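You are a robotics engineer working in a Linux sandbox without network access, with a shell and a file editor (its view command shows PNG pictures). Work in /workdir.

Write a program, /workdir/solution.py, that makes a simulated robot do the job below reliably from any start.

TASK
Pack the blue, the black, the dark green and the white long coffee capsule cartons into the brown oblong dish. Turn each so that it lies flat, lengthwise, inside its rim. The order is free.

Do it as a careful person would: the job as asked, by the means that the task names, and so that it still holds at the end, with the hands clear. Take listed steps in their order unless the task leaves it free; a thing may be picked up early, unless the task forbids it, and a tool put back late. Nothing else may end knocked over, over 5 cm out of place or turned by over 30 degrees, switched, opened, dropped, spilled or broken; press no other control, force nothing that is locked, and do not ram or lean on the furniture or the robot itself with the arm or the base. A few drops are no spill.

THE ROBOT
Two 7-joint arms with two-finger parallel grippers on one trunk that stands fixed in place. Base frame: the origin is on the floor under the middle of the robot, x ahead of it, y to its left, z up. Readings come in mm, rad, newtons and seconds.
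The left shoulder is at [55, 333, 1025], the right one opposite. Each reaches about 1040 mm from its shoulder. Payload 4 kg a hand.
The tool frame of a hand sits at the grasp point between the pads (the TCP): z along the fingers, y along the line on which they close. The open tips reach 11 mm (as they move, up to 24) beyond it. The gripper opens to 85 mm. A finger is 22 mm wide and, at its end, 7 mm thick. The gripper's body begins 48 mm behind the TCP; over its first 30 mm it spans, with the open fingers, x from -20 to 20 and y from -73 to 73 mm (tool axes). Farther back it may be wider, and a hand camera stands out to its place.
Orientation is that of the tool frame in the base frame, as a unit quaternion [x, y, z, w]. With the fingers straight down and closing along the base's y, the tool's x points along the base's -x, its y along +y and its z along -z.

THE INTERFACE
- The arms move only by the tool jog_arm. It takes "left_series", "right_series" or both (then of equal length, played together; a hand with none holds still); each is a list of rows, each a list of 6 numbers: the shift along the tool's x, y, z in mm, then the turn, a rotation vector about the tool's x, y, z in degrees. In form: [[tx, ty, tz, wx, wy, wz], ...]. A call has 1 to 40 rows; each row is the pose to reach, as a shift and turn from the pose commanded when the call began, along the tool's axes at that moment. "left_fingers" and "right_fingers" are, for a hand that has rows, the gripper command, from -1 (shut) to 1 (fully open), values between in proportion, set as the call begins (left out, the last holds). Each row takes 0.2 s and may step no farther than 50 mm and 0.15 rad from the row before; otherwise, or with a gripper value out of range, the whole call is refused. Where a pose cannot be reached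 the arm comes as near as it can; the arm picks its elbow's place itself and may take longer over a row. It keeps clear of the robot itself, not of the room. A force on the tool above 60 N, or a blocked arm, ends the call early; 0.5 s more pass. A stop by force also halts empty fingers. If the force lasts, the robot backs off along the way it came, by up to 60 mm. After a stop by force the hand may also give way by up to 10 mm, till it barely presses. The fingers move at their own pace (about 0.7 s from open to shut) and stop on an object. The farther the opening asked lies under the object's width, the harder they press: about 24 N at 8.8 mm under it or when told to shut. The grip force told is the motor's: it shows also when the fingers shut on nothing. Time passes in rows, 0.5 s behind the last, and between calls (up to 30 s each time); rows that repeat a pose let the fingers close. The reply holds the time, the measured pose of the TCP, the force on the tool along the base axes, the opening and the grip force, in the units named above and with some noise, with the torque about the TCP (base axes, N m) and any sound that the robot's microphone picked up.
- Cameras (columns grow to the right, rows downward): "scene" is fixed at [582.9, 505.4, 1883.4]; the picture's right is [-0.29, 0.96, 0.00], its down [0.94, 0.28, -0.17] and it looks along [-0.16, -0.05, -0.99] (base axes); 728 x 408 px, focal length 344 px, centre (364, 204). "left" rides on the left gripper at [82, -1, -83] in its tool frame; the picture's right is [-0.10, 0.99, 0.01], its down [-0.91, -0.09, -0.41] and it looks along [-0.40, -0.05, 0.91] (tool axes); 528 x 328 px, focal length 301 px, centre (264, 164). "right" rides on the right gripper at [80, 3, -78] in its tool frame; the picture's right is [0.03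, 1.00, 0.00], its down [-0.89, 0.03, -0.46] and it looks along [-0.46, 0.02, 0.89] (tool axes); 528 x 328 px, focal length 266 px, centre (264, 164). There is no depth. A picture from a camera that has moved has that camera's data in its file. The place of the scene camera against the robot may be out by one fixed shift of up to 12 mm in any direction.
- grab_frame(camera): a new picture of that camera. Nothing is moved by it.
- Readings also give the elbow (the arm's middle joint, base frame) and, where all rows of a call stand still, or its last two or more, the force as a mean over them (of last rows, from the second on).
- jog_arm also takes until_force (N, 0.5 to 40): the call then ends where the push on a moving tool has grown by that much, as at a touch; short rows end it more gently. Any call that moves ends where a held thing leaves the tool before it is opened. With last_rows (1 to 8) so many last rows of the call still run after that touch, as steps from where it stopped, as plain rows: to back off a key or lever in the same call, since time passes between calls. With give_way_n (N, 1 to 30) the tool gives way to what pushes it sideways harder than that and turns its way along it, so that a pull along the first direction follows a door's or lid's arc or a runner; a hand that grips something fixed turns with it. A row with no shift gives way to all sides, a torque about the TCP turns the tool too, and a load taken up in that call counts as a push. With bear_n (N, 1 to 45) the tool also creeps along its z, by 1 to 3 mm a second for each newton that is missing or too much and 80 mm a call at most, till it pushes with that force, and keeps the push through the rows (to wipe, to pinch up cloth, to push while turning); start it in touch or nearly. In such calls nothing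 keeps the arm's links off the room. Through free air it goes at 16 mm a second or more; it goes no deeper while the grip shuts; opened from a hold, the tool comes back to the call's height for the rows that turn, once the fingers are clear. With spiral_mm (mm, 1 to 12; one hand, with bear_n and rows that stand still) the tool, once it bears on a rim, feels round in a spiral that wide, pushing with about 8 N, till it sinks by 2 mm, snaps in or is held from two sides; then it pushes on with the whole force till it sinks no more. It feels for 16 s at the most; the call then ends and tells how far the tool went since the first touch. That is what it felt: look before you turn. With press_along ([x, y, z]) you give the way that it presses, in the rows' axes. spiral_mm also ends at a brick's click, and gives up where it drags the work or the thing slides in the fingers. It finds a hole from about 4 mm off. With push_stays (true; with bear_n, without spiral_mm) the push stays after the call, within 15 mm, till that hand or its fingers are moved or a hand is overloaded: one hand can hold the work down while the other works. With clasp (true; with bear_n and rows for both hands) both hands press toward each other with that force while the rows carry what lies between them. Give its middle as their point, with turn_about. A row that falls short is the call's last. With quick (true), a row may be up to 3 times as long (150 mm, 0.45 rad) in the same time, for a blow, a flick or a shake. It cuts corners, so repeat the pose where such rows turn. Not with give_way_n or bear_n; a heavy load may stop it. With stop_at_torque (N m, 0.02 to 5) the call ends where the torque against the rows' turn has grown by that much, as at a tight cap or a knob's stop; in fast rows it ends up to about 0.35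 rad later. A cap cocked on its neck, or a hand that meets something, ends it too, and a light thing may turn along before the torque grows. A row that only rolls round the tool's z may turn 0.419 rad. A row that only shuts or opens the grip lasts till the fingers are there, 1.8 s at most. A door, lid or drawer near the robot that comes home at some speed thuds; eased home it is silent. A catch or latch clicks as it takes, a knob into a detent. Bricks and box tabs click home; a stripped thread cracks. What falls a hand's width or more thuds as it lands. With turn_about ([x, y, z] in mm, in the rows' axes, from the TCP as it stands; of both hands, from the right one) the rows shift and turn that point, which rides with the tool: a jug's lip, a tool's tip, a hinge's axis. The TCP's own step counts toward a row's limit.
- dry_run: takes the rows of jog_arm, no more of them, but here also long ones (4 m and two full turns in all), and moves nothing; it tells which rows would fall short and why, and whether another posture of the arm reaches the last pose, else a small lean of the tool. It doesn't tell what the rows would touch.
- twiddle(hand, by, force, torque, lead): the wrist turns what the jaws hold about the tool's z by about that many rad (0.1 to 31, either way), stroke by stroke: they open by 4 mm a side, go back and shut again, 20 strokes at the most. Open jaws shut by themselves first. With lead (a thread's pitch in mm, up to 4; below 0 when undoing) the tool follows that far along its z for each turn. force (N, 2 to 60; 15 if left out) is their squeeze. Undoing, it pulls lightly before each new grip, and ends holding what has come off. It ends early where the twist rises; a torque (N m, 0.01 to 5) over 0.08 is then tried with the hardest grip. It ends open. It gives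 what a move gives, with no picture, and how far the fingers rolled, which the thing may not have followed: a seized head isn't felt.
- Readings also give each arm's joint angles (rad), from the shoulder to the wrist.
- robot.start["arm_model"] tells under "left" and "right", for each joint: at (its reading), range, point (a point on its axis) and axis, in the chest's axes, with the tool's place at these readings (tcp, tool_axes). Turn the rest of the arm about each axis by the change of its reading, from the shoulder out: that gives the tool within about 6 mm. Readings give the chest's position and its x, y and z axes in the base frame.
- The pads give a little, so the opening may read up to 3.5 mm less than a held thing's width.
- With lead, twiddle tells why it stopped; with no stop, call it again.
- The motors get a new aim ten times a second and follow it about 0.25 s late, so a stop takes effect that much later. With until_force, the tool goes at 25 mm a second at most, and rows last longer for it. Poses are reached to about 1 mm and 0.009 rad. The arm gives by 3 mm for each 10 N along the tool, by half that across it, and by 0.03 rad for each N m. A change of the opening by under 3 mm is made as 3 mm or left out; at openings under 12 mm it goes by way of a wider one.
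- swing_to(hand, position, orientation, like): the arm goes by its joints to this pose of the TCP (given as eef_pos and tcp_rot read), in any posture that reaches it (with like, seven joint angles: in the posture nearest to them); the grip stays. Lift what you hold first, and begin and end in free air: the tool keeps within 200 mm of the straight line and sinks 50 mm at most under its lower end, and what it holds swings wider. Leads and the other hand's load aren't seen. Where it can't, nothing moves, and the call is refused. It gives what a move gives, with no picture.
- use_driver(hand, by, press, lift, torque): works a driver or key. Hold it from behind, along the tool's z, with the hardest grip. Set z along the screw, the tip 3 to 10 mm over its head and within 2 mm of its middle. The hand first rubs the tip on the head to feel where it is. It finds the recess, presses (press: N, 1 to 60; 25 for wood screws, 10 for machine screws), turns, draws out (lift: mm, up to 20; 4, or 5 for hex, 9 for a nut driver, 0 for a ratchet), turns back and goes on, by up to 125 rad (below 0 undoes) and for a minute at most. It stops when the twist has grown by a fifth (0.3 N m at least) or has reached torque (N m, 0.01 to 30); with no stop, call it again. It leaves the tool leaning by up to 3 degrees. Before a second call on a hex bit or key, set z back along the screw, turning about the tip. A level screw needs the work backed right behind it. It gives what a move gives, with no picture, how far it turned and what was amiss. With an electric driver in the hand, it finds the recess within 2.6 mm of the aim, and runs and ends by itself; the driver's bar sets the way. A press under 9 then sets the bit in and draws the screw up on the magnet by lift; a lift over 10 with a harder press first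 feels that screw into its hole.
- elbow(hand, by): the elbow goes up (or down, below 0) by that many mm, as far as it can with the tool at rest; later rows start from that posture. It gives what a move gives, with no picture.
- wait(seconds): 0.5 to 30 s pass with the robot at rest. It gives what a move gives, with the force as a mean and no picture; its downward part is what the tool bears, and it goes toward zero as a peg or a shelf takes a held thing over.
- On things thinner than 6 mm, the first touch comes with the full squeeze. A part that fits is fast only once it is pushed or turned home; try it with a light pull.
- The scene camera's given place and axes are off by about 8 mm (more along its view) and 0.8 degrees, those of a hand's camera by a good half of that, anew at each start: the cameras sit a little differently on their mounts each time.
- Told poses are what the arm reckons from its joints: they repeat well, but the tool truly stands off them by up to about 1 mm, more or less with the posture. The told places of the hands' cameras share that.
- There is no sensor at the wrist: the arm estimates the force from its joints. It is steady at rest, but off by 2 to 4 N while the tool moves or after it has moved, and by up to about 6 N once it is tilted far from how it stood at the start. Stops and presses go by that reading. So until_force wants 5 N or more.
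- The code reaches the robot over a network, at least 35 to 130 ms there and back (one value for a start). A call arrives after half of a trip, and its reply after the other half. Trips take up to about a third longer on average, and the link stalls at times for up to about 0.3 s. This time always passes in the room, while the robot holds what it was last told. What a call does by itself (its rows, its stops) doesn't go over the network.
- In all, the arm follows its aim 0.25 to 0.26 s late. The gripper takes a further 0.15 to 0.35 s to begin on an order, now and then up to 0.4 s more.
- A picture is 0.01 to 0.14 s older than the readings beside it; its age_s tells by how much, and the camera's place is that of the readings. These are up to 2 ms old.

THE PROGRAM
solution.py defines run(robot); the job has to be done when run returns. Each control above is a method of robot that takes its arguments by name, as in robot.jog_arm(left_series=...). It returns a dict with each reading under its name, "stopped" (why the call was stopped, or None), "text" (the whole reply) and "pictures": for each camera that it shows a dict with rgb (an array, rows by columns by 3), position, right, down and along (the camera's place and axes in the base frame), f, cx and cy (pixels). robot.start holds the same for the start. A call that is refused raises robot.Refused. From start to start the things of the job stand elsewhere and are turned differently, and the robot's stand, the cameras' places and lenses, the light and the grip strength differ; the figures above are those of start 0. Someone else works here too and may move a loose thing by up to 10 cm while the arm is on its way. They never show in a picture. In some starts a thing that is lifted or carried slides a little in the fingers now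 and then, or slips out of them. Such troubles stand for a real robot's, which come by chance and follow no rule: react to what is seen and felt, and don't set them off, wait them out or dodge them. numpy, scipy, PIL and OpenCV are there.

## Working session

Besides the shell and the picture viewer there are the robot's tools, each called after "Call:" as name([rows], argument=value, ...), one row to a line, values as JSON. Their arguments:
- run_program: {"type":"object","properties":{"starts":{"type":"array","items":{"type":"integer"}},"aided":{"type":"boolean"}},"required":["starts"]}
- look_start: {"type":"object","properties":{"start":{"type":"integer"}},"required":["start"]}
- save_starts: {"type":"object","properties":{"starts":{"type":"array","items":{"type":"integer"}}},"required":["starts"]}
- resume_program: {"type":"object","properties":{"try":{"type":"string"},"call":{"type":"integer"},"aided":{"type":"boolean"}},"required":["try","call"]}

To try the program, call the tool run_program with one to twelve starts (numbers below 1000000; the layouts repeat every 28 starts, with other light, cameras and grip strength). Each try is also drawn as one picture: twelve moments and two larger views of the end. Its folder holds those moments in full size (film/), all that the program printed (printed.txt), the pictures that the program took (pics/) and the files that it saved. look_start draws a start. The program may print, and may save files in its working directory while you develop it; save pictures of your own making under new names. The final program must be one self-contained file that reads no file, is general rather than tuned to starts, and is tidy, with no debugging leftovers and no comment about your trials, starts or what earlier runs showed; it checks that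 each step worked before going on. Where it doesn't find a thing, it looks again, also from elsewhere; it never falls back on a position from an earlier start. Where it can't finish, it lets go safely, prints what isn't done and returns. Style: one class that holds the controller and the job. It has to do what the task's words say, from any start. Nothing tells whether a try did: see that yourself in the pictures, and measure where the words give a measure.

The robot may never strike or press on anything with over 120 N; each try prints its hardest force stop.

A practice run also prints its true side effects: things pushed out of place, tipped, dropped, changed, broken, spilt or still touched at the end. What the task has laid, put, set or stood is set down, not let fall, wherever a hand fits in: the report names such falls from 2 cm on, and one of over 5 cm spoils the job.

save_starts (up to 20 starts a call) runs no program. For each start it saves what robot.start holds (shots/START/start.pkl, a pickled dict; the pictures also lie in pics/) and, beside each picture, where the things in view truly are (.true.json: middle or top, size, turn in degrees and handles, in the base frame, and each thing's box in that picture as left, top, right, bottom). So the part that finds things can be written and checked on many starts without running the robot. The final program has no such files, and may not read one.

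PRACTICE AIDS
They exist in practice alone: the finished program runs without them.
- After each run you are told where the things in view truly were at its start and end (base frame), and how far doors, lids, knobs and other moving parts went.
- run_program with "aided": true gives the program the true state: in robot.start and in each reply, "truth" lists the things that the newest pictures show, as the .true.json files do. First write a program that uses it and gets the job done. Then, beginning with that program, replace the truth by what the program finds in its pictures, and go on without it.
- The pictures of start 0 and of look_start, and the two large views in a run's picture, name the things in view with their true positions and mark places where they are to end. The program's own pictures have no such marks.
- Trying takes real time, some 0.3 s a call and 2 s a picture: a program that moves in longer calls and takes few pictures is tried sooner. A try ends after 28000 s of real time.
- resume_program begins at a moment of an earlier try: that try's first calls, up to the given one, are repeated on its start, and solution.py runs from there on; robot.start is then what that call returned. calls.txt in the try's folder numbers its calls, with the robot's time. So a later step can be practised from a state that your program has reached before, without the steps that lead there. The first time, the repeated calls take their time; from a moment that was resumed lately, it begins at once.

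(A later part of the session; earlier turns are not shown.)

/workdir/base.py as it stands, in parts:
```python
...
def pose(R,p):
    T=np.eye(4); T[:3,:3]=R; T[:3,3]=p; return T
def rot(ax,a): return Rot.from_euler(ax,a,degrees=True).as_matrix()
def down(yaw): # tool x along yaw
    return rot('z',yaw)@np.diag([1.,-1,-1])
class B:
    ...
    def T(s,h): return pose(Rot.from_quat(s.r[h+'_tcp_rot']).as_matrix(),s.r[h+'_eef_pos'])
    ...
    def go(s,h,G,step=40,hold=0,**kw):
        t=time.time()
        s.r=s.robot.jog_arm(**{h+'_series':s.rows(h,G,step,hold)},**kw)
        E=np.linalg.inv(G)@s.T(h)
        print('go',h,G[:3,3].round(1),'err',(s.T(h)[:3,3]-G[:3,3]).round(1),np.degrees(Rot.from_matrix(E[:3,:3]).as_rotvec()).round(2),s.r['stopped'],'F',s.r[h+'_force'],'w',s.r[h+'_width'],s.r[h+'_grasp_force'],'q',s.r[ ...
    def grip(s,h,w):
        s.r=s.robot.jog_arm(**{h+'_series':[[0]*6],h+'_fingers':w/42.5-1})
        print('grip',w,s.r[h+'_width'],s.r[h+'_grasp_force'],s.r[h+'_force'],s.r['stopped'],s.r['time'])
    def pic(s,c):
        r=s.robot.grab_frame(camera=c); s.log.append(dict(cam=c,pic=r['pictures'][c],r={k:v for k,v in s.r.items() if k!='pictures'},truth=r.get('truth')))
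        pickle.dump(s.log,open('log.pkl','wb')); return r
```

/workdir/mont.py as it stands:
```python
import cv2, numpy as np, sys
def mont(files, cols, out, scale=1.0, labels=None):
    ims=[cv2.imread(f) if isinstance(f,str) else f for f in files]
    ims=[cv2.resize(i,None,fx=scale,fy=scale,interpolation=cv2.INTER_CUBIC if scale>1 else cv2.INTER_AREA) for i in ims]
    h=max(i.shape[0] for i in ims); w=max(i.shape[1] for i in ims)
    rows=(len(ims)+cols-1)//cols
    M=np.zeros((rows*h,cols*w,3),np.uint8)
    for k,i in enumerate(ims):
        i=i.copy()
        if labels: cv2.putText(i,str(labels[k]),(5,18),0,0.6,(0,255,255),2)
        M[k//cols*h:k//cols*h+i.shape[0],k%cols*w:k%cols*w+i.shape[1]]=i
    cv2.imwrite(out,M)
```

View /workdir/v/m0.png

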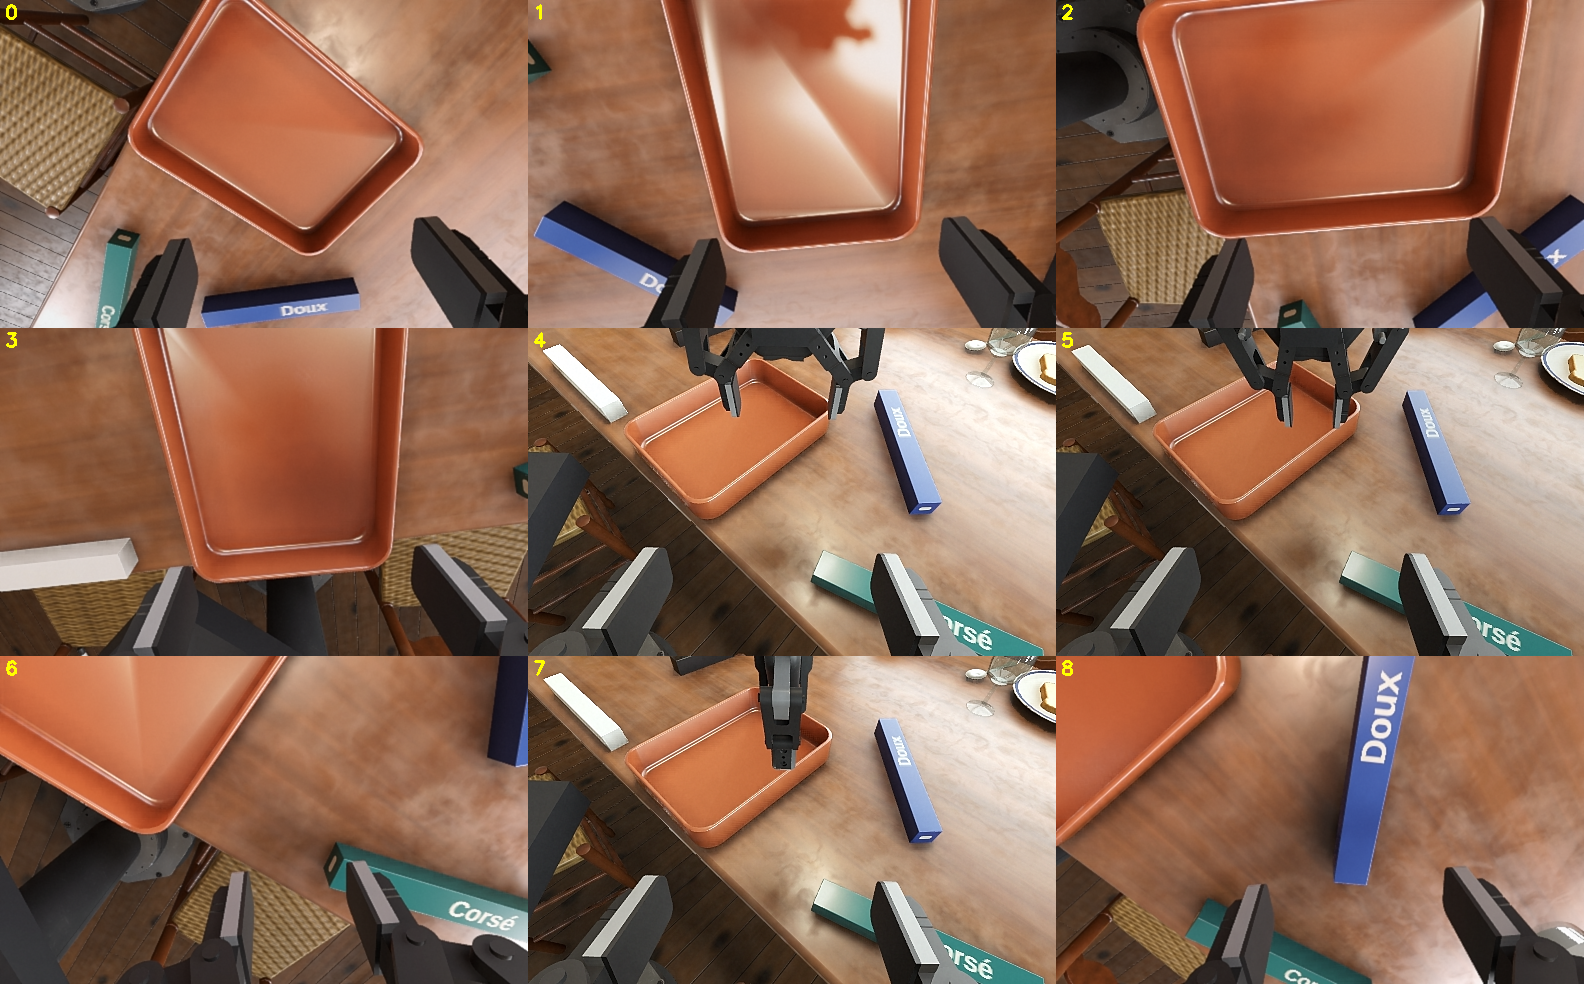

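View /workdir/v/m1.png

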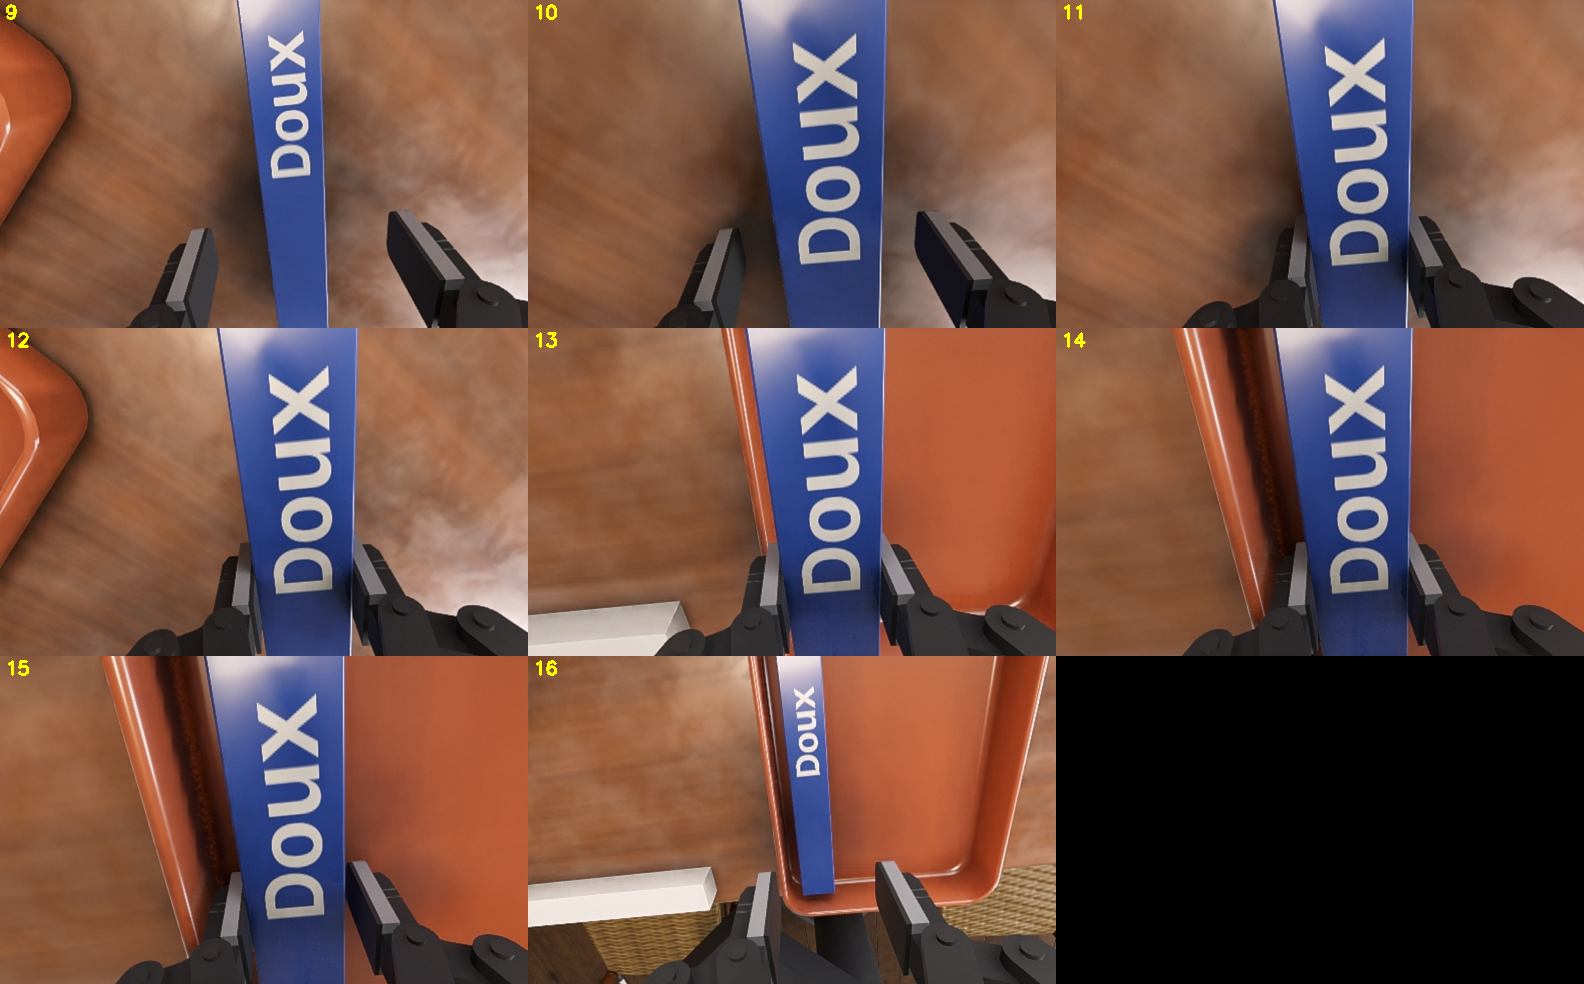

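```bash
cd /workdir; python3 -c "
from mont import *
from base import *
L=pickle.load(open('runs/003_start0/log.pkl','rb'))
L=[l for l in L if l['cam']!='scene']
def proj(p,X):
    d=X-p['position']; z=d@p['along']; return np.stack([p['cx']-.5+p['f']*(d@p['right'])/z,p['cy']-.5+p['f']*(d@p['down'])/z],-1)
out=[]
for k,ax,off in ((5,1,-8),(7,0,-30)):
    l=L[k]; R=Rot.from_quat(l['r']['left_tcp_rot']).as_matrix(); t=np.array(l['r']['left_eef_pos'])
    Z,Y=np.mgrid[-90:40:.2,-70:70:.2] if ax else np.mgrid[-90:40:.2,-30:130:.2]
    P=np.zeros(Z.shape+(3,)); P[...,2]=Z; P[...,ax]=Y; P[...,1-ax]=off
    uv=proj(l['pic'],P@R.T+t).astype(np.float32)
    im=cv2.remap(l['pic']['rgb'][...,::-1].copy(),uv[...,0],uv[...,1],cv2.INTER_CUBIC)
    im=(255*(im/255)**.6).astype(np.uint8)
    im[::50,::5]=(0,255,0); im[::5,::50]=(0,255,0)
    out.append(im)
mont(out,2,'v/m0.png')
r=[5,33,61,89,15,43]
mont([f'shots/{k}/pics/000_scene.png' for k in r],2,f'v/m1.png',labels=r)
"
```

```text
(no output)
```

View /workdir/v/m0.png

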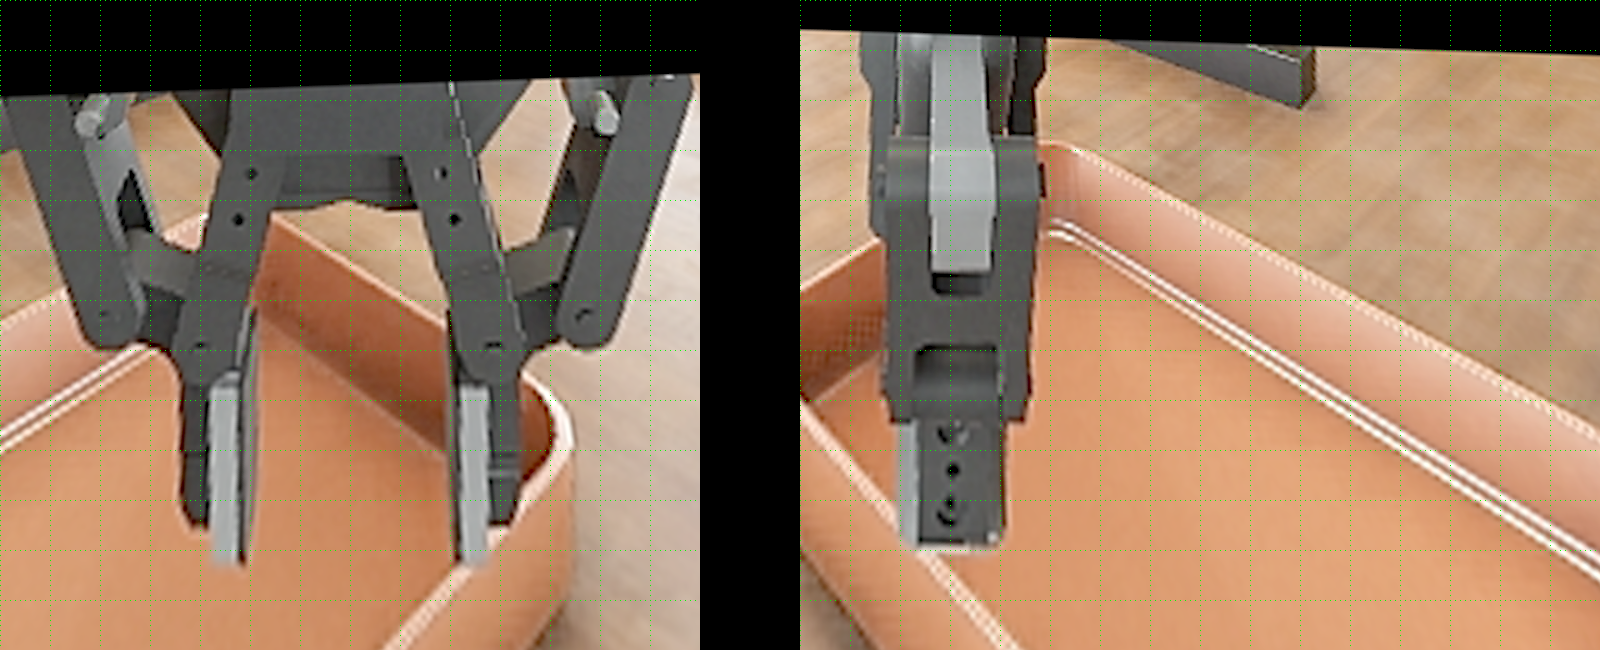

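View /workdir/v/m1.png

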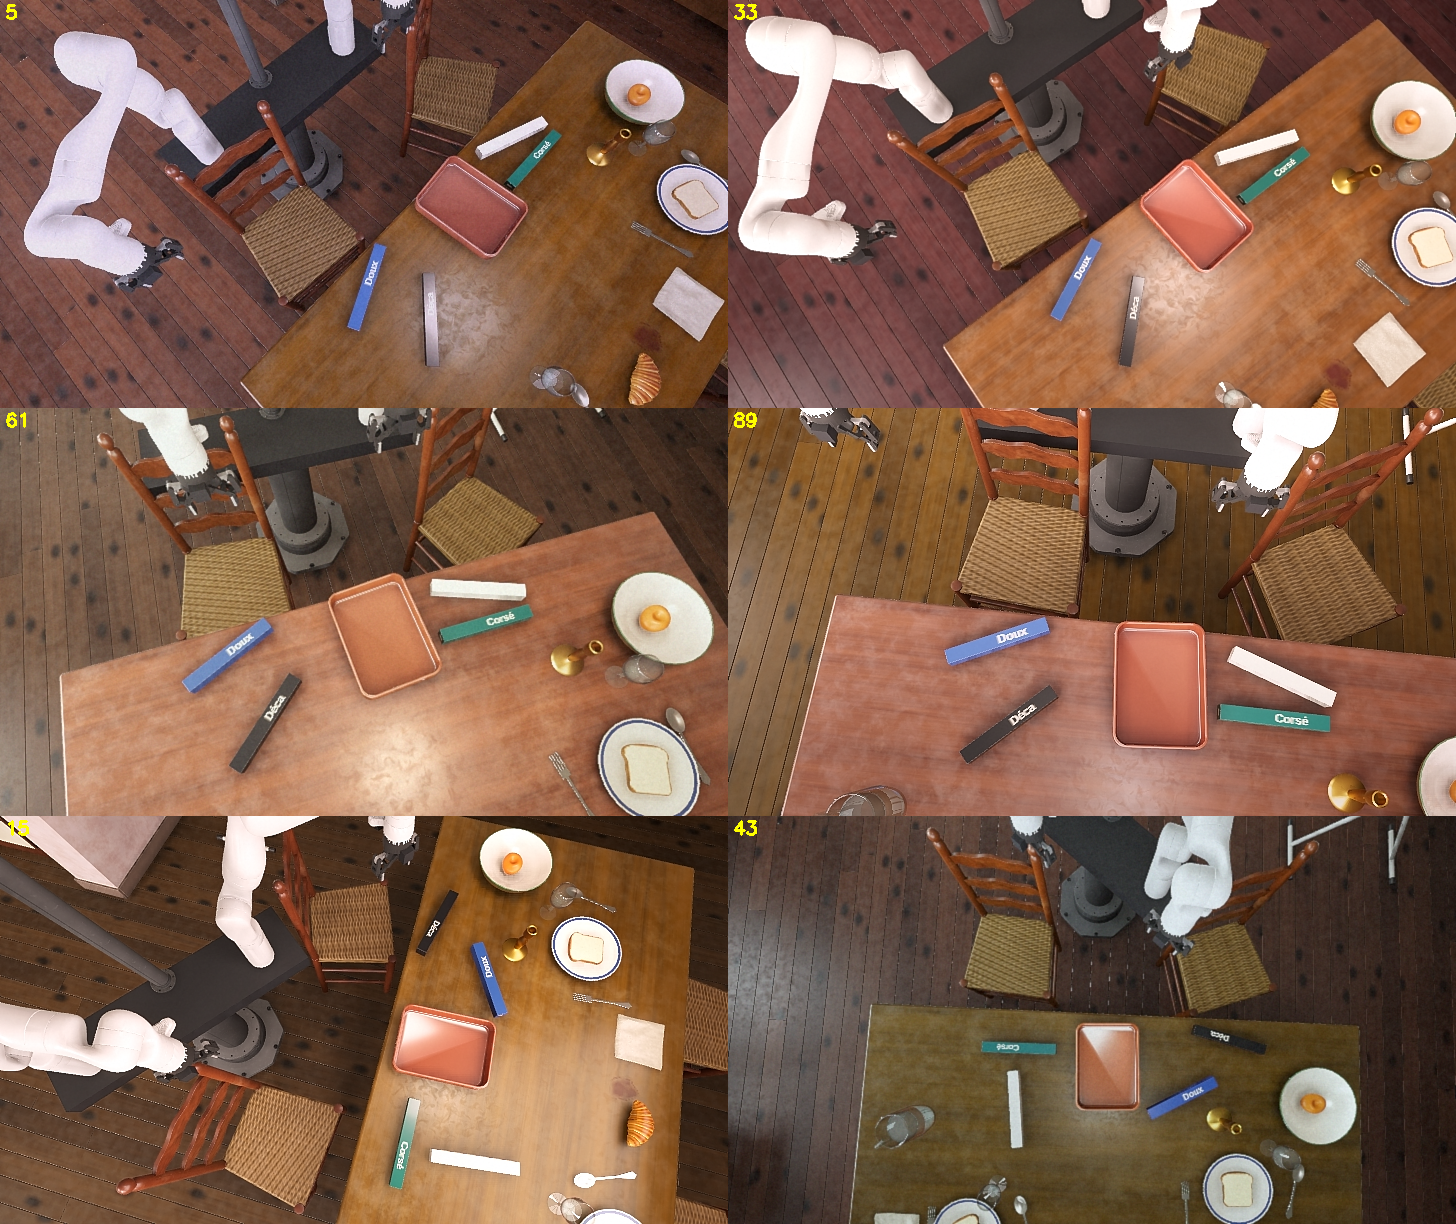

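```bash
cd /workdir; cat > t.py <<'E'
import pickle,numpy as np,json
def tri(obs):
    A=np.zeros((3,3));b=np.zeros(3);L=[]
    for k,u,v in obs:
        p=pickle.load(open(f'shots/{k}/start.pkl','rb'))['pictures']['scene']
        t=json.load(open(f'shots/{k}/pics/000_scene.true.json'))['things'][0]['foot_top_z'][0]
        d=p['along']+p['right']*(u-p['cx'])/p['f']+p['down']*(v-p['cy'])/p['f']; d/=np.linalg.norm(d)
        o=p['position']+[0,0,760-t]
        M=np.eye(3)-np.outer(d,d);A+=M;b+=M@o;L.append((M,o))
    x=np.linalg.solve(A,b);print(x.round(),[round(np.linalg.norm(M@(x-o))) for M,o in L])
tri([(5,263,106),(33,996-728,79),(61,227,423-408)])
tri([(5,172,173),(33,894-728,145),(61,105,442-408)])
tri([(5,282,300),(33,998-728,265),(61,180,635-408),(89,956-728,585-408)])
def ray(k,u,v,zs):
    p=pickle.load(open(f'shots/{k}/start.pkl','rb'))['pictures']['scene']
    d=p['along']+p['right']*(u-p['cx'])/p['f']+p['down']*(v-p['cy'])/p['f']
    print(k,[(p['position']+d*(z-p['position'][2])/d[2]).round() for z in zs])
ray(89,1316-728,461-408,(950,1000,1050));ray(89,1440-728,412-408,(950,1000,1050))
ray(15,279,886-816,(950,1000,1050));ray(15,123,1187-816,(950,1000,1050));ray(43,933-728,833-816,(950,1000,1050))
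import os
for k in sorted(map(int,os.listdir('shots')),key=lambda k:(k%28,k)):
    s=pickle.load(open(f'shots/{k}/start.pkl','rb'))
    if k>=20 or k in(5,15,17):print(k,s['left_eef_pos'],s['right_eef_pos'],s['left_tcp_rot'],s['left_joint angles'][6],s['right_joint angles'][6],s['pictures']['scene']['position'],s['pictures']['left']['f'],s['pictures']['left']['along'],(s['pictures']['left']['position']-s['left_eef_pos']).round())
E
python3 t.py; python3 -c "
from mont import *
r=[(5,'left'),(61,'right'),(61,'left'),(89,'left'),(15,'right'),(17,'right'),(43,'left'),(20,'right'),(27,'left')]
mont([f'shots/{k}/pics/000_{h}.png' for k,h in r],3,f'v/m1.png',labels=r)"
```

```text
[ 267. -128. 1033.] [11, 17, 6]
[ 255. -434. 1033.] [12, 12, 6]
[ 602. -480.  564.] [15, 14, 14, 15]
89 [array([298., 450., 950.]), array([ 331.,  429., 1000.]), array([ 364.,  407., 1050.])]
89 [array([127., 754., 950.]), array([ 168.,  718., 1000.]), array([ 209.,  682., 1050.])]
15 [array([ 11., 489., 950.]), array([  47.,  481., 1000.]), array([  82.,  472., 1050.])]
15 [array([ 527., -291.,  950.]), array([ 537., -261., 1000.]), array([ 547., -231., 1050.])]
43 [array([ 518., -301.,  950.]), array([ 526., -260., 1000.]), array([ 535., -219., 1050.])]
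28 [207.7, 781.7, 995.7] [375.1, 31.7, 1039.8] [0.0, 1.0, 0.001, 0.0] -1.744 2.292 [ 546.5  265.5 1865.1] 249.8 [ 0.4034 -0.017  -0.9148] [-80.  -4.  82.]
29 [374.5, -35.1, 1057.7] [68.3, -805.4, 1044.5] [0.0, 1.0, 0.0, 0.0] 2.347 -1.349 [ 645.3 -464.3 1812.6] 248.0 [ 0.4328  0.0063 -0.9014] [-80.  -1.  78.]
30 [542.4, -35.3, 1076.1] [172.6, -661.6, 1082.1] [0.0, 1.0, 0.0, 0.0] 2.482 -1.871 [ 655.6 -322.2 1853.8] 298.5 [ 0.3732  0.0592 -0.9259] [-81.  -0.  82.]
31 [375.2, -27.6, 1091.0] [349.4, -522.0, 1081.8] [0.001, 1.0, -0.001, 0.0] 2.328 -2.505 [ 180.5 -574.7 1879.5] 293.7 [ 0.3643 -0.026  -0.9309] [-80.   3.  80.]
32 [542.1, -37.1, 1067.0] [259.7, -379.5, 1091.2] [0.0, 1.0, 0.0, 0.0] 2.463 -2.417 [ 404.5 -443.  1934.8] 302.5 [ 0.4422 -0.0233 -0.8966] [-77.   2.  79.]
5 [395.4, 235.5, 1103.0] [441.2, -611.9, 1049.5] [-0.001, 1.0, 0.0, 0.001] 2.192 -2.29 [ 915.4 -378.1 1970.4] 257.7 [ 0.4528 -0.0513 -0.8902] [-86.  -3.  82.]
33 [475.4, 263.2, 1009.8] [440.6, -611.2, 1049.6] [0.0, 1.0, 0.0, 0.0] 2.704 -2.402 [ 815.2 -207.  2033.6] 260.4 [ 0.4739  0.0333 -0.8799] [-80.  -4.  80.]
61 [475.0, 264.8, 1067.5] [510.4, -186.6, 1039.9] [0.0, 1.0, 0.0, 0.001] 2.449 2.559 [1119.    -9.8 1830.6] 291.6 [ 0.4737 -0.0518 -0.8792] [-78.   2.  78.]
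89 [484.3, 247.0, 1039.4] [441.1, -612.2, 1049.5] [0.002, 1.0, 0.0, 0.001] 2.779 -2.332 [1011.7   -7.7 2020.4] 263.3 [ 0.3586 -0.0284 -0.933 ] [-86.   2.  79.]
15 [206.8, 781.7, 1032.5] [374.3, 37.6, 1017.6] [0.0, 1.0, 0.0, 0.0] -1.707 2.283 [ 727.3  314.8 1952.3] 270.7 [ 0.3599  0.0179 -0.9329] [-84.  -2.  79.]
43 [332.8, 504.1, 1087.4] [371.7, 57.5, 1051.2] [-0.001, 1.0, 0.0, 0.001] -2.564 2.253 [ 695.   551.2 1988.4] 269.9 [ 0.3607 -0.0427 -0.9317] [-76.  -1.  77.]
71 [362.9, 525.3, 1050.9] [375.0, 28.7, 1098.5] [0.0, 1.0, 0.0, 0.0] -2.485 2.304 [ 705.8  750.8 1977.3] 249.7 [ 0.4174 -0.0285 -0.9082] [-76.   2.  76.]
17 [434.8, 451.4, 1090.5] [371.3, 61.7, 1075.8] [0.001, 1.0, 0.001, 0.0] -2.583 2.25 [ 903.1  455.5 1915.2] 312.1 [ 0.3506 -0.0594 -0.9346] [-80.   5.  78.]
45 [434.0, 452.0, 1076.2] [374.4, 37.9, 1074.6] [0.001, 1.0, -0.001, 0.001] -2.569 2.283 [ 656.4  843.9 1937.8] 258.8 [ 0.5001 -0.0713 -0.863 ] [-79.  -1.  76.]
73 [398.5, 595.4, 1029.6] [372.9, 46.3, 1085.5] [0.0, 1.0, 0.0, 0.0] -2.393 2.269 [ 925.5  421.1 1905.1] 258.6 [ 0.3592 -0.0337 -0.9327] [-77.  -6.  80.]
20 [64.9, 679.8, 1093.7] [375.6, 21.9, 1082.6] [0.0, 1.0, 0.0, 0.0] -1.541 2.306 [ 386.1  323.3 1996.2] 280.8 [ 0.3743  0.0344 -0.9267] [-86.   4.  82.]
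21 [441.5, 559.2, 1092.8] [375.5, 25.7, 1108.1] [0.0, 1.0, 0.0, 0.0] -2.431 2.311 [ 639.3  864.1 1978.3] 290.0 [ 0.3915  0.0505 -0.9187] [-80.  -1.  82.]
22 [69.8, 805.3, 1016.3] [374.3, 37.3, 1040.4] [0.0, 1.0, 0.0, 0.001] -1.461 2.309 [ 432.2  285.8 1940.2] 287.9 [ 0.4187  0.069  -0.9055] [-80.  -1.  77.]
23 [429.1, 456.7, 1063.1] [375.1, 23.1, 1076.7] [0.001, 1.0, 0.0, 0.0] -2.69 2.309 [ 700.1  657.3 1823.8] 303.4 [ 0.3677  0.0364 -0.9292] [-86.   6.  80.]
24 [455.5, -60.9, 1110.1] [433.4, -465.2, 1076.5] [0.0, 1.0, 0.0, 0.0] 2.197 -2.498 [ 564.8 -734.1 1875.5] 252.8 [ 0.456  -0.0621 -0.8878] [-85.  -1.  79.]
25 [541.9, -41.9, 1062.7] [207.7, -781.1, 1015.9] [0.0, 1.0, 0.0, 0.0] 2.48 -1.77 [ 313.  -303.3 1942.2] 276.0 [ 0.4121 -0.0469 -0.91  ] [-83.   2.  82.]
26 [482.5, 577.7, 1050.2] [376.1, 0.2, 1060.1] [0.0, 1.0, 0.0, 0.001] -2.356 2.346 [ 782.6  746.3 1819. ] 256.8 [ 0.4922  0.0663 -0.8679] [-78.  -3.  80.]
27 [479.6, 588.9, 1006.3] [369.5, 68.2, 970.2] [0.0, 1.0, 0.0, 0.0] -2.36 2.224 [ 729.6  695.8 1926.6] 281.6 [ 0.4809 -0.0364 -0.8761] [-75.  -6.  76.]
```

View /workdir/v/m1.png

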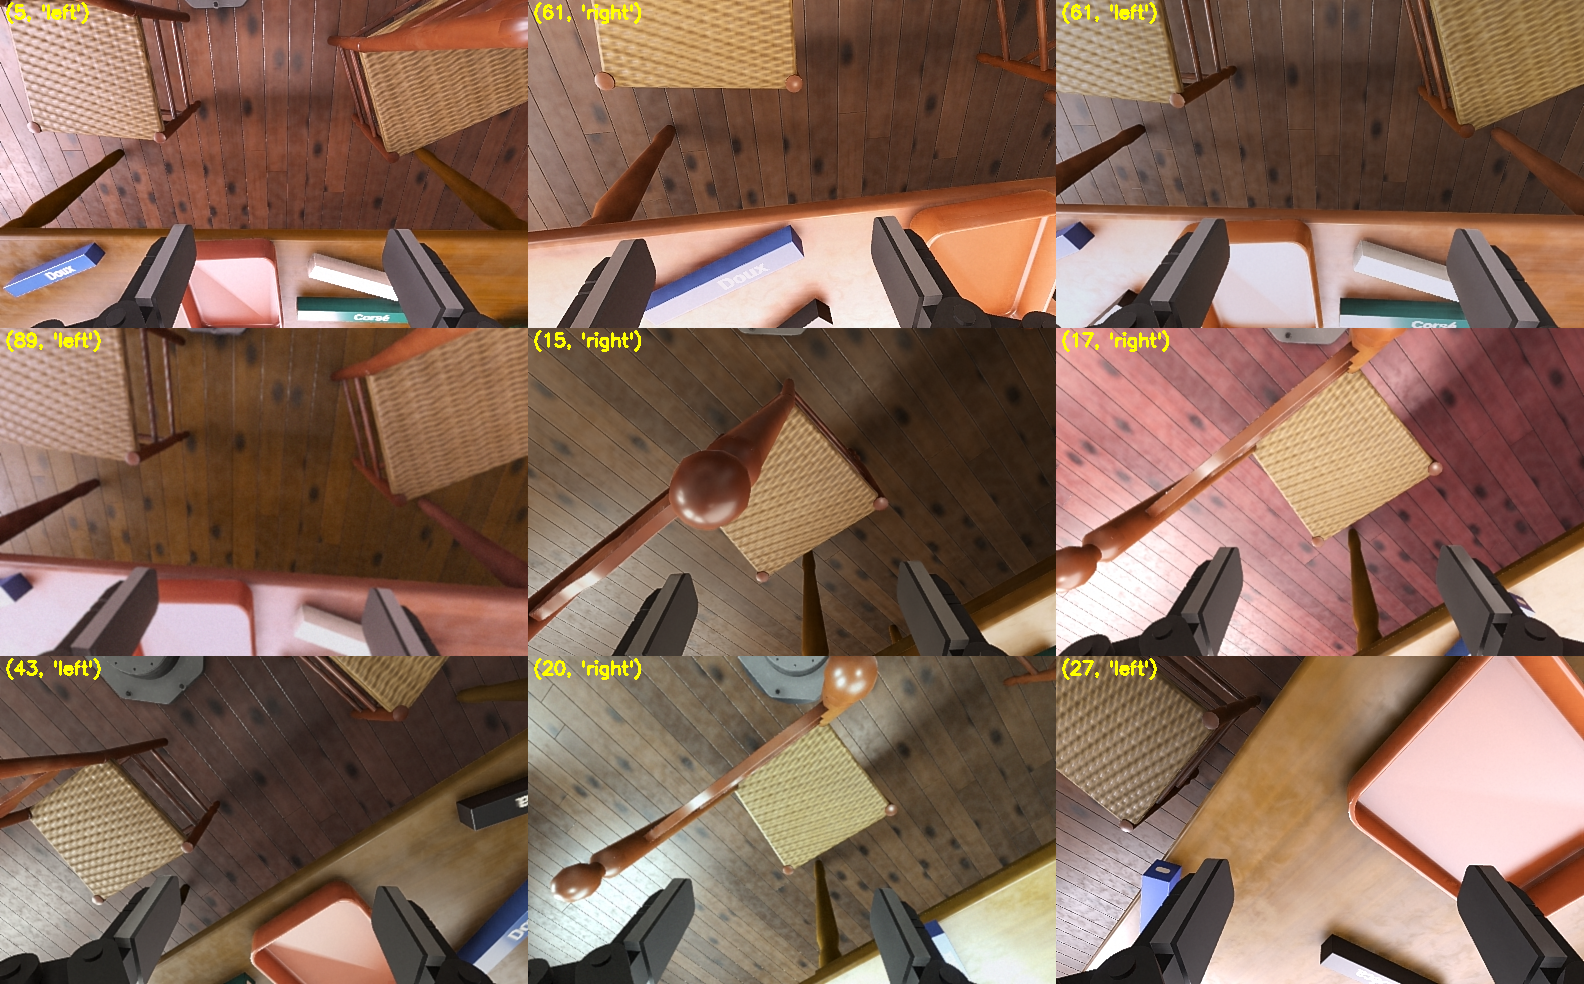

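```bash
cd /workdir; cat base.py > solution.py; cat >> solution.py <<'E'
def run(robot):
    b=B(robot); h='left'
    def tr(tag,k=2):
        r=robot.grab_frame(camera='scene') if tag=='s' else b.r
        t=[x for x in r['truth'] if 'coffee' in x['name']]
        p=b.T(h)[:3,3]
        x=min(t,key=lambda x:np.linalg.norm(np.array(x['centre'])-p))
        print('TRUTH',tag,x['centre'],x['yaw'],x['tilt'],x['foot_top_z'],'in tool',(np.linalg.inv(b.T(h))@np.r_[x['centre'],1]).round(1),[y['top'] for y in r['truth'] if 'top' in y],b.r[h+'_width'],b.r[h+'_grasp_force'],b.r[h+'_force'],b.r[h+'_wrist_torque'])
        return pose(rot('z',x['yaw']+90),x['centre'])
    up=lambda T,d:pose(T[:3,:3],T[:3,3]+[0,0,d])
    b.go('right',up(b.T('right'),100)); b.go('right',pose(down(100),[420,-450,1150]))
    b.go(h,pose(down(48),[139,627,900]),left_fingers=.4)
    for roll,pitch,s,w,z in ((15,0,0,29,16),(28,0,0,29,21),(0,0,55,29,20),(0,0,105,29,20),(25,-30,90,24,20)):
        C=tr('before')
        if C[0,0]<0: C=C@pose(rot('z',180),[0,0,0])
        G=C@pose(rot('x',roll)@rot('y',pitch)@down(0),[s,0,z])
        pre=G.copy(); pre[:3,3]+=C[:3,:3]@rot('x',roll)@[0,0,50]
        print('TRUTH ---',roll,pitch,s,w)
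        b.go(h,pre,left_fingers=52/42.5-1,hold=1); b.go(h,G,10); tr('down')
        b.grip(h,w); tr('closed'); b.pic(h)
        b.go(h,up(G,70),15); tr('lifted'); b.pic(h)
        b.r=robot.wait(seconds=5); tr('waited')
        b.go(h,up(G,15),15); b.go(h,up(G,-5),10,until_force=5); tr('touch')
        b.grip(h,52); tr('open'); b.go(h,pre,15)
    C=tr('before')
    if C[0,0]<0: C=C@pose(rot('z',180),[0,0,0])
    G=C@pose(down(0),[0,0,20])
    b.go(h,up(G,50)); b.go(h,G,10); b.grip(h,29); b.go(h,up(G,90))
    D=pose(rot('z',47),[469,496,764])
    P=lambda y,z:D@pose(down(0),[0,y,z])
    b.go(h,P(-40,125),hold=1); b.go(h,P(-40,50),20); b.go(h,P(-40,30),10,until_force=5); tr('touch'); b.grip(h,42); b.go(h,P(-40,110)); tr('rel')
    b.go(h,P(-82,100),left_fingers=-1,hold=4); b.pic(h); b.go(h,P(-82,38),10,until_force=6); tr('in'); b.go(h,P(10,38),10,until_force=8); tr('pushed'); b.pic(h)
    b.go(h,P(49,38),10,until_force=8); tr('pushed'); b.go(h,P(58,38),10,until_force=8); tr('pushed')
    b.go(h,P(40,38)); b.go(h,P(0,280),left_fingers=1); tr('end'); b.pic(h); b.pic('scene')
E
```

```text
(no output)
```

Call:
run_program(starts=[0], aided=true)

```text
start 0: the program ran to its end; ended at 132 s after 78 calls; force stops 0; side effects: none; picture: runs/004_start0/film.png
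truly, at the start (base frame, mm): coffee capsule box middle [378.0, 892.0, 776.0], turned 131.0 degrees; gratin dish top [469.0, 496.0, 764.0], turned 137.0 degrees; coffee capsule box middle [725.0, 200.0, 776.0], turned -115.0 degrees; coffee capsule box middle [766.0, 475.0, 776.0], turned 4.0 degrees; coffee capsule box middle [139.0, 627.0, 776.0], turned -132.0 degrees; candlestick middle [238.0, 940.0, 828.0], turned 89.0 degrees
truly, at the end (base frame, mm): coffee capsule box middle [378.0, 892.0, 776.0], turned 131.0 degrees; gratin dish top [468.0, 497.0, 764.0], turned 137.0 degrees; coffee capsule box middle [725.0, 200.0, 776.0], turned -115.0 degrees; coffee capsule box middle [766.0, 475.0, 776.0], turned 4.0 degrees; coffee capsule box middle [408.0, 558.0, 782.0], turned -43.0 degrees; gratin dish middle [468.0, 497.0, 785.0], turned 137.0 degrees
764.0, 800.0] in tool [ 1.1  0.3 20.   1. ] [[469.0, 496.0, 764.0]] 34.8 13.6 [-2.0, 0.7, 1.1] [-0.01, -0.12, 0.1]
grip 42 42.4 0.1 [-0.3, 1.3, 0.2] None 114.2
go left [498.3 468.7 874. ] err [-0.7  0.1  0.5] [0.   0.   0.08] None F [-0.8, 0.5, -0.4] w 42.4 0.0 q [-0.791, 0.679, -0.763, 1.703, 0.548, 0.984, -0.991] t 115.3 [] 1.9
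TRUTH rel [500.0, 469.0, 782.0] -43.0 0 [764.0, 800.0] in tool [ 1.8  1.6 92.5  1. ] [[469.0, 496.0, 764.0]] 42.4 0.0 [-0.8, 0.5, -0.4] [0.0, 0.03, -0.12]
go left [529.  440.1 864. ] err [-0.6  0.2 -0.6] [-0.11 -0.05 -0.18] None F [-2.6, 3.1, 0.2] w 0.0 15.2 q [-0.675, 0.73, -0.728, 1.637, 0.555, 0.993, -1.059] t 117.1 [] 3.2
go left [529.  440.1 802. ] err [ 0.3  0.2 -0.2] [-0.11 -0.05 -0.18] None F [-0.6, 0.9, 0.6] w 0.0 15.2 q [-0.637, 0.822, -0.661, 1.688, 0.634, 0.857, -1.122] t 120.3 [] 5.9
TRUTH in [500.0, 469.0, 782.0] -43.0 0 [764.0, 800.0] in tool [  1.2 -41.   19.7   1. ] [[469.0, 496.0, 764.0]] 0.0 15.2 [-0.6, 0.9, 0.6] [-0.06, -0.11, -0.03]
go left [461.7 502.8 802. ] err [0.1 0.1 0.3] [0.32 0.14 0.33] None F [0.4, 0.7, 0.5] w 0.0 14.5 q [-0.845, 0.756, -0.675, 1.847, 0.665, 0.78, -1.009] t 124.6 [] 10.7
TRUTH pushed [441.0, 525.0, 782.0] -43.0 0 [764.0, 800.0] in tool [  1.8 -30.2  20.5   1. ] [[469.0, 496.0, 764.0]] 0.0 14.5 [0.4, 0.7, 0.5] [0.09, 0.04, -0.01]
go left [433.2 529.4 802. ] err [-0.1 -0.2  0.4] [-0.11 -0.05 -0.18] None F [0.6, -0.5, 0.5] w 0.0 15.3 q [-0.944, 0.735, -0.677, 1.895, 0.661, 0.749, -0.935] t 126.8 [] 5.3
TRUTH pushed [413.0, 552.0, 782.0] -45.0 0 [764.0, 800.0] in tool [  3.1 -30.3  20.3   1. ] [[469.0, 496.0, 764.0]] 0.0 15.3 [0.6, -0.5, 0.5] [0.29, 0.13, -0.02]
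go left [426.6 535.6 802. ] err [ 1.1 -0.8  0.2] [-0.21 -0.09 -0.13] None F [2.3, -1.9, 0.9] w 0.0 15.1 q [-0.963, 0.733, -0.677, 1.904, 0.661, 0.744, -0.918] t 127.8 [] 2.7
TRUTH pushed [408.0, 558.0, 782.0] -43.0 0 [764.0, 800.0] in tool [  3.6 -30.3  20.1   1. ] [[469.0, 496.0, 764.0]] 0.0 15.1 [2.3, -1.9, 0.9] [0.19, -0.05, 0.04]
go left [439.7 523.3 802. ] err [-1.2  1.2  0.1] [0.47 0.08 0.33] None F [-2.8, 1.9, 0.0] w 0.0 15.5 q [-0.925, 0.742, -0.684, 1.888, 0.681, 0.761, -0.963] t 128.6 [] 2.0
go left [ 469.  496. 1044.] err [ 0.2  1.  -0.8] [-0.09  0.21 -0.03] None F [-1.8, -1.0, 0.9] w 85.2 0.0 q [-0.963, 0.461, -0.894, 1.45, 0.361, 1.396, -0.763] t 131.3 [] 4.6
TRUTH end [408.0, 558.0, 782.0] -43.0 0 [764.0, 800.0] in tool [  2.  -86.8 261.1   1. ] [[468.0, 497.0, 764.0]] 85.2 0.0 [-1.8, -1.0, 0.9] [0.12, -0.46, -0.09]
```

```bash
cd /workdir; d=$(ls -d runs/* | tail -1); grep TRUTH $d/printed.txt | cut -c7-; python3 -c "
from mont import *
import pickle
L=pickle.load(open('$d/log.pkl','rb'))
ims=[l['pic']['rgb'][...,::-1] for l in L if l['cam']!='scene']
mont([ims[k] for k in (1,3,5,7,9,10,11,12)],4,'v/m0.png',labels=range(9),scale=.7)
"
```

```text
before [139.0, 627.0, 776.0] -132.0 0 [758.0, 794.0] in tool [ 1.000e-01 -9.000e-01  1.235e+02  1.000e+00] [[469.0, 496.0, 764.0]] 59.2 0.0 [-0.9, -0.5, 1.6] [0.21, 0.01, 0.08]
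--- 15 0 0 29
down [139.0, 627.0, 776.0] -132.0 0 [758.0, 794.0] in tool [ 0.2  4.5 15.4  1. ] [[469.0, 496.0, 764.0]] 52.4 0.0 [-2.1, 0.6, 2.0] [-0.02, -0.13, 0.0]
closed [141.0, 630.0, 777.0] -132.0 3 [758.0, 795.0] in tool [-0.4  0.4 17.1  1. ] [[469.0, 496.0, 764.0]] 39.2 21.2 [-1.6, -0.1, 5.3] [-0.2, 0.03, -0.16]
lifted [143.0, 632.0, 840.0] -132.0 14 [818.0, 862.0] in tool [ 0.2 -0.8 21.1  1. ] [[469.0, 496.0, 764.0]] 35.6 14.4 [-1.3, 0.7, -1.4] [0.18, -0.11, -0.17]
waited [143.0, 632.0, 840.0] -132.0 14 [818.0, 862.0] in tool [ 0.2 -0.8 21.   1. ] [[469.0, 496.0, 764.0]] 35.6 13.7 [-1.2, 0.9, -1.4] [0.15, -0.1, -0.17]
touch [143.0, 632.0, 779.0] -132.0 13 [758.0, 801.0] in tool [ 0.4 -0.9 20.9  1. ] [[469.0, 496.0, 764.0]] 35.6 14.3 [-0.1, 1.5, 1.3] [-0.06, 0.29, 0.01]
open [145.0, 633.0, 776.0] -132.0 0 [758.0, 794.0] in tool [ 0.2 -2.4 24.7  1. ] [[469.0, 496.0, 764.0]] 52.0 0.2 [-0.1, 2.5, 1.2] [-0.32, 0.23, -0.07]
before [145.0, 633.0, 776.0] -132.0 0 [758.0, 794.0] in tool [ 0.9 -3.9 67.9  1. ] [[469.0, 496.0, 764.0]] 52.0 0.1 [1.0, 1.8, -0.7] [0.0, 0.24, -0.19]
--- 28 0 0 29
down [145.0, 633.0, 776.0] -132.0 0 [758.0, 794.0] in tool [-0.1  1.4 66.9  1. ] [[469.0, 496.0, 764.0]] 52.0 0.1 [-0.3, 2.0, 0.7] [-0.12, 0.12, -0.12]
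closed [145.0, 633.0, 776.0] -132.0 0 [758.0, 794.0] in tool [ 0.3  1.6 67.   1. ] [[469.0, 496.0, 764.0]] 28.8 0.0 [-0.3, 1.8, 0.6] [-0.11, 0.05, -0.2]
lifted [145.0, 633.0, 776.0] -132.0 0 [758.0, 794.0] in tool [ 1.1 30.2 77.6  1. ] [[469.0, 496.0, 764.0]] 28.8 0.1 [0.3, 1.3, 0.4] [-0.22, 0.11, -0.08]
waited [145.0, 633.0, 776.0] -132.0 0 [758.0, 794.0] in tool [ 1.  29.9 77.6  1. ] [[469.0, 496.0, 764.0]] 28.8 0.0 [0.3, 1.2, 0.6] [-0.23, 0.13, -0.07]
touch [145.0, 633.0, 776.0] -132.0 0 [758.0, 794.0] in tool [ 2.2 29.2 72.6  1. ] [[469.0, 496.0, 764.0]] 28.8 0.0 [-0.7, 0.8, -0.2] [0.02, -0.04, -0.05]
open [145.0, 633.0, 776.0] -132.0 0 [758.0, 794.0] in tool [ 2.  29.2 72.6  1. ] [[469.0, 496.0, 764.0]] 52.0 0.1 [-0.6, 0.6, -0.1] [0.05, -0.02, -0.03]
before [145.0, 633.0, 776.0] -132.0 0 [758.0, 794.0] in tool [ 2.9 28.3 72.3  1. ] [[469.0, 496.0, 764.0]] 52.0 0.1 [1.7, 1.3, 0.7] [-0.15, 0.31, -0.01]
--- 0 0 55 29
down [145.0, 633.0, 776.0] -132.0 0 [758.0, 794.0] in tool [-55.   -0.   19.9   1. ] [[469.0, 496.0, 764.0]] 52.0 0.0 [-0.6, 0.8, 2.6] [-0.11, 0.09, 0.09]
closed [145.0, 634.0, 776.0] -132.0 0 [758.0, 794.0] in tool [-55.7  -1.   20.    1. ] [[469.0, 496.0, 764.0]] 35.2 14.0 [-0.8, 0.5, 3.2] [-0.12, 0.11, 0.07]
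lifted [144.0, 634.0, 846.0] -132.0 0 [827.0, 864.0] in tool [-56.2  -0.8  19.5   1. ] [[469.0, 496.0, 764.0]] 35.2 13.7 [-1.0, 0.0, -1.5] [0.06, -0.05, 0.0]
waited [145.0, 633.0, 846.0] -132.0 0 [828.0, 864.0] in tool [-55.2  -0.6  19.9   1. ] [[469.0, 496.0, 764.0]] 35.2 13.8 [-0.4, 0.0, -1.7] [0.03, 0.06, 0.01]
touch [145.0, 634.0, 776.0] -132.0 0 [758.0, 794.0] in tool [-55.5  -0.4  19.6   1. ] [[469.0, 496.0, 764.0]] 35.2 13.7 [-1.8, 0.8, 1.2] [0.08, -0.12, 0.15]
open [146.0, 634.0, 776.0] -132.0 0 [758.0, 794.0] in tool [-54.7  -1.   19.6   1. ] [[469.0, 496.0, 764.0]] 51.6 0.2 [-1.9, 0.7, 1.5] [0.04, -0.17, 0.2]
before [146.0, 634.0, 776.0] -132.0 0 [758.0, 794.0] in tool [-55.2  -1.6  70.    1. ] [[469.0, 496.0, 764.0]] 51.6 0.1 [-0.9, 0.8, -1.8] [-0.04, 0.02, -0.23]
--- 0 0 105 29
down [146.0, 634.0, 776.0] -132.0 0 [758.0, 794.0] in tool [-105.     0.6   20.     1. ] [[469.0, 496.0, 764.0]] 51.6 0.2 [-1.7, 0.5, 2.9] [-0.02, -0.16, 0.12]
closed [146.0, 635.0, 776.0] -132.0 0 [758.0, 794.0] in tool [-105.7   -0.2   20.     1. ] [[469.0, 496.0, 764.0]] 35.2 14.7 [-1.6, 0.4, 3.1] [0.03, -0.11, 0.13]
lifted [146.0, 634.0, 846.0] -132.0 0 [828.0, 864.0] in tool [-105.1   -0.4   20.2    1. ] [[469.0, 496.0, 764.0]] 35.2 14.3 [-1.5, 0.8, -2.0] [-0.03, -0.16, -0.05]
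waited [146.0, 634.0, 846.0] -132.0 0 [827.0, 864.0] in tool [-105.3   -0.4   19.9    1. ] [[469.0, 496.0, 764.0]] 35.2 13.8 [-1.4, 0.8, -1.8] [-0.04, -0.14, -0.04]
touch [146.0, 635.0, 776.0] -132.0 0 [758.0, 794.0] in tool [-105.4   -0.4   20.     1. ] [[469.0, 496.0, 764.0]] 35.2 14.3 [-0.6, -0.5, 2.5] [0.21, 0.11, 0.19]
open [146.0, 635.0, 776.0] -132.0 0 [758.0, 794.0] in tool [-105.5   -0.4   20.     1. ] [[469.0, 496.0, 764.0]] 52.8 0.1 [-0.3, 0.4, 1.8] [0.06, 0.07, 0.11]
before [146.0, 635.0, 776.0] -132.0 0 [758.0, 794.0] in tool [-105.3   -1.3   69.8    1. ] [[469.0, 496.0, 764.0]] 52.8 0.0 [-1.5, 0.5, -0.7] [0.15, -0.18, -0.13]
--- 25 -30 90 24
down [147.0, 637.0, 776.0] -131.0 0 [758.0, 794.0] in tool [-88.1   6.7 -29.9   1. ] [[469.0, 496.0, 764.0]] 52.8 0.0 [-2.1, 0.9, 1.7] [-0.18, 0.04, 0.08]
closed [152.0, 642.0, 776.0] -132.0 3 [758.0, 795.0] in tool [-91.3   0.2 -25.    1. ] [[469.0, 496.0, 764.0]] 41.6 23.5 [0.5, 1.1, 5.3] [-0.33, -0.03, -0.1]
lifted [153.0, 646.0, 840.0] -133.0 11 [819.0, 861.0] in tool [-92.8  -0.9 -22.5   1. ] [[469.0, 496.0, 764.0]] 38.4 23.8 [-2.3, 0.6, -1.3] [-0.15, -0.24, -0.38]
waited [153.0, 646.0, 840.0] -133.0 11 [818.0, 862.0] in tool [-93.   -0.8 -22.2   1. ] [[469.0, 496.0, 764.0]] 38.4 24.2 [-0.6, 2.2, -1.2] [-0.31, -0.03, -0.43]
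touch [153.0, 645.0, 779.0] -133.0 11 [757.0, 800.0] in tool [-92.7  -0.6 -22.1   1. ] [[469.0, 496.0, 764.0]] 38.0 23.6 [-1.2, 3.3, 1.1] [-0.39, 0.03, -0.22]
open [155.0, 647.0, 776.0] -133.0 0 [758.0, 794.0] in tool [-94.5  -1.9 -18.6   1. ] [[469.0, 496.0, 764.0]] 52.0 0.1 [-1.1, 3.0, 1.0] [-0.31, 0.1, -0.22]
before [155.0, 647.0, 776.0] -133.0 0 [758.0, 794.0] in tool [-116.1   -5.    19.5    1. ] [[469.0, 496.0, 764.0]] 52.0 0.1 [-1.4, 1.3, -0.4] [0.01, 0.03, -0.27]
touch [500.0, 469.0, 782.0] -43.0 0 [764.0, 800.0] in tool [ 1.1  0.3 20.   1. ] [[469.0, 496.0, 764.0]] 34.8 13.6 [-2.0, 0.7, 1.1] [-0.01, -0.12, 0.1]
rel [500.0, 469.0, 782.0] -43.0 0 [764.0, 800.0] in tool [ 1.8  1.6 92.5  1. ] [[469.0, 496.0, 764.0]] 42.4 0.0 [-0.8, 0.5, -0.4] [0.0, 0.03, -0.12]
in [500.0, 469.0, 782.0] -43.0 0 [764.0, 800.0] in tool [  1.2 -41.   19.7   1. ] [[469.0, 496.0, 764.0]] 0.0 15.2 [-0.6, 0.9, 0.6] [-0.06, -0.11, -0.03]
pushed [441.0, 525.0, 782.0] -43.0 0 [764.0, 800.0] in tool [  1.8 -30.2  20.5   1. ] [[469.0, 496.0, 764.0]] 0.0 14.5 [0.4, 0.7, 0.5] [0.09, 0.04, -0.01]
pushed [413.0, 552.0, 782.0] -45.0 0 [764.0, 800.0] in tool [  3.1 -30.3  20.3   1. ] [[469.0, 496.0, 764.0]] 0.0 15.3 [0.6, -0.5, 0.5] [0.29, 0.13, -0.02]
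pushed [408.0, 558.0, 782.0] -43.0 0 [764.0, 800.0] in tool [  3.6 -30.3  20.1   1. ] [[469.0, 496.0, 764.0]] 0.0 15.1 [2.3, -1.9, 0.9] [0.19, -0.05, 0.04]
end [408.0, 558.0, 782.0] -43.0 0 [764.0, 800.0] in tool [  2.  -86.8 261.1   1. ] [[468.0, 497.0, 764.0]] 85.2 0.0 [-1.8, -1.0, 0.9] [0.12, -0.46, -0.09]
```

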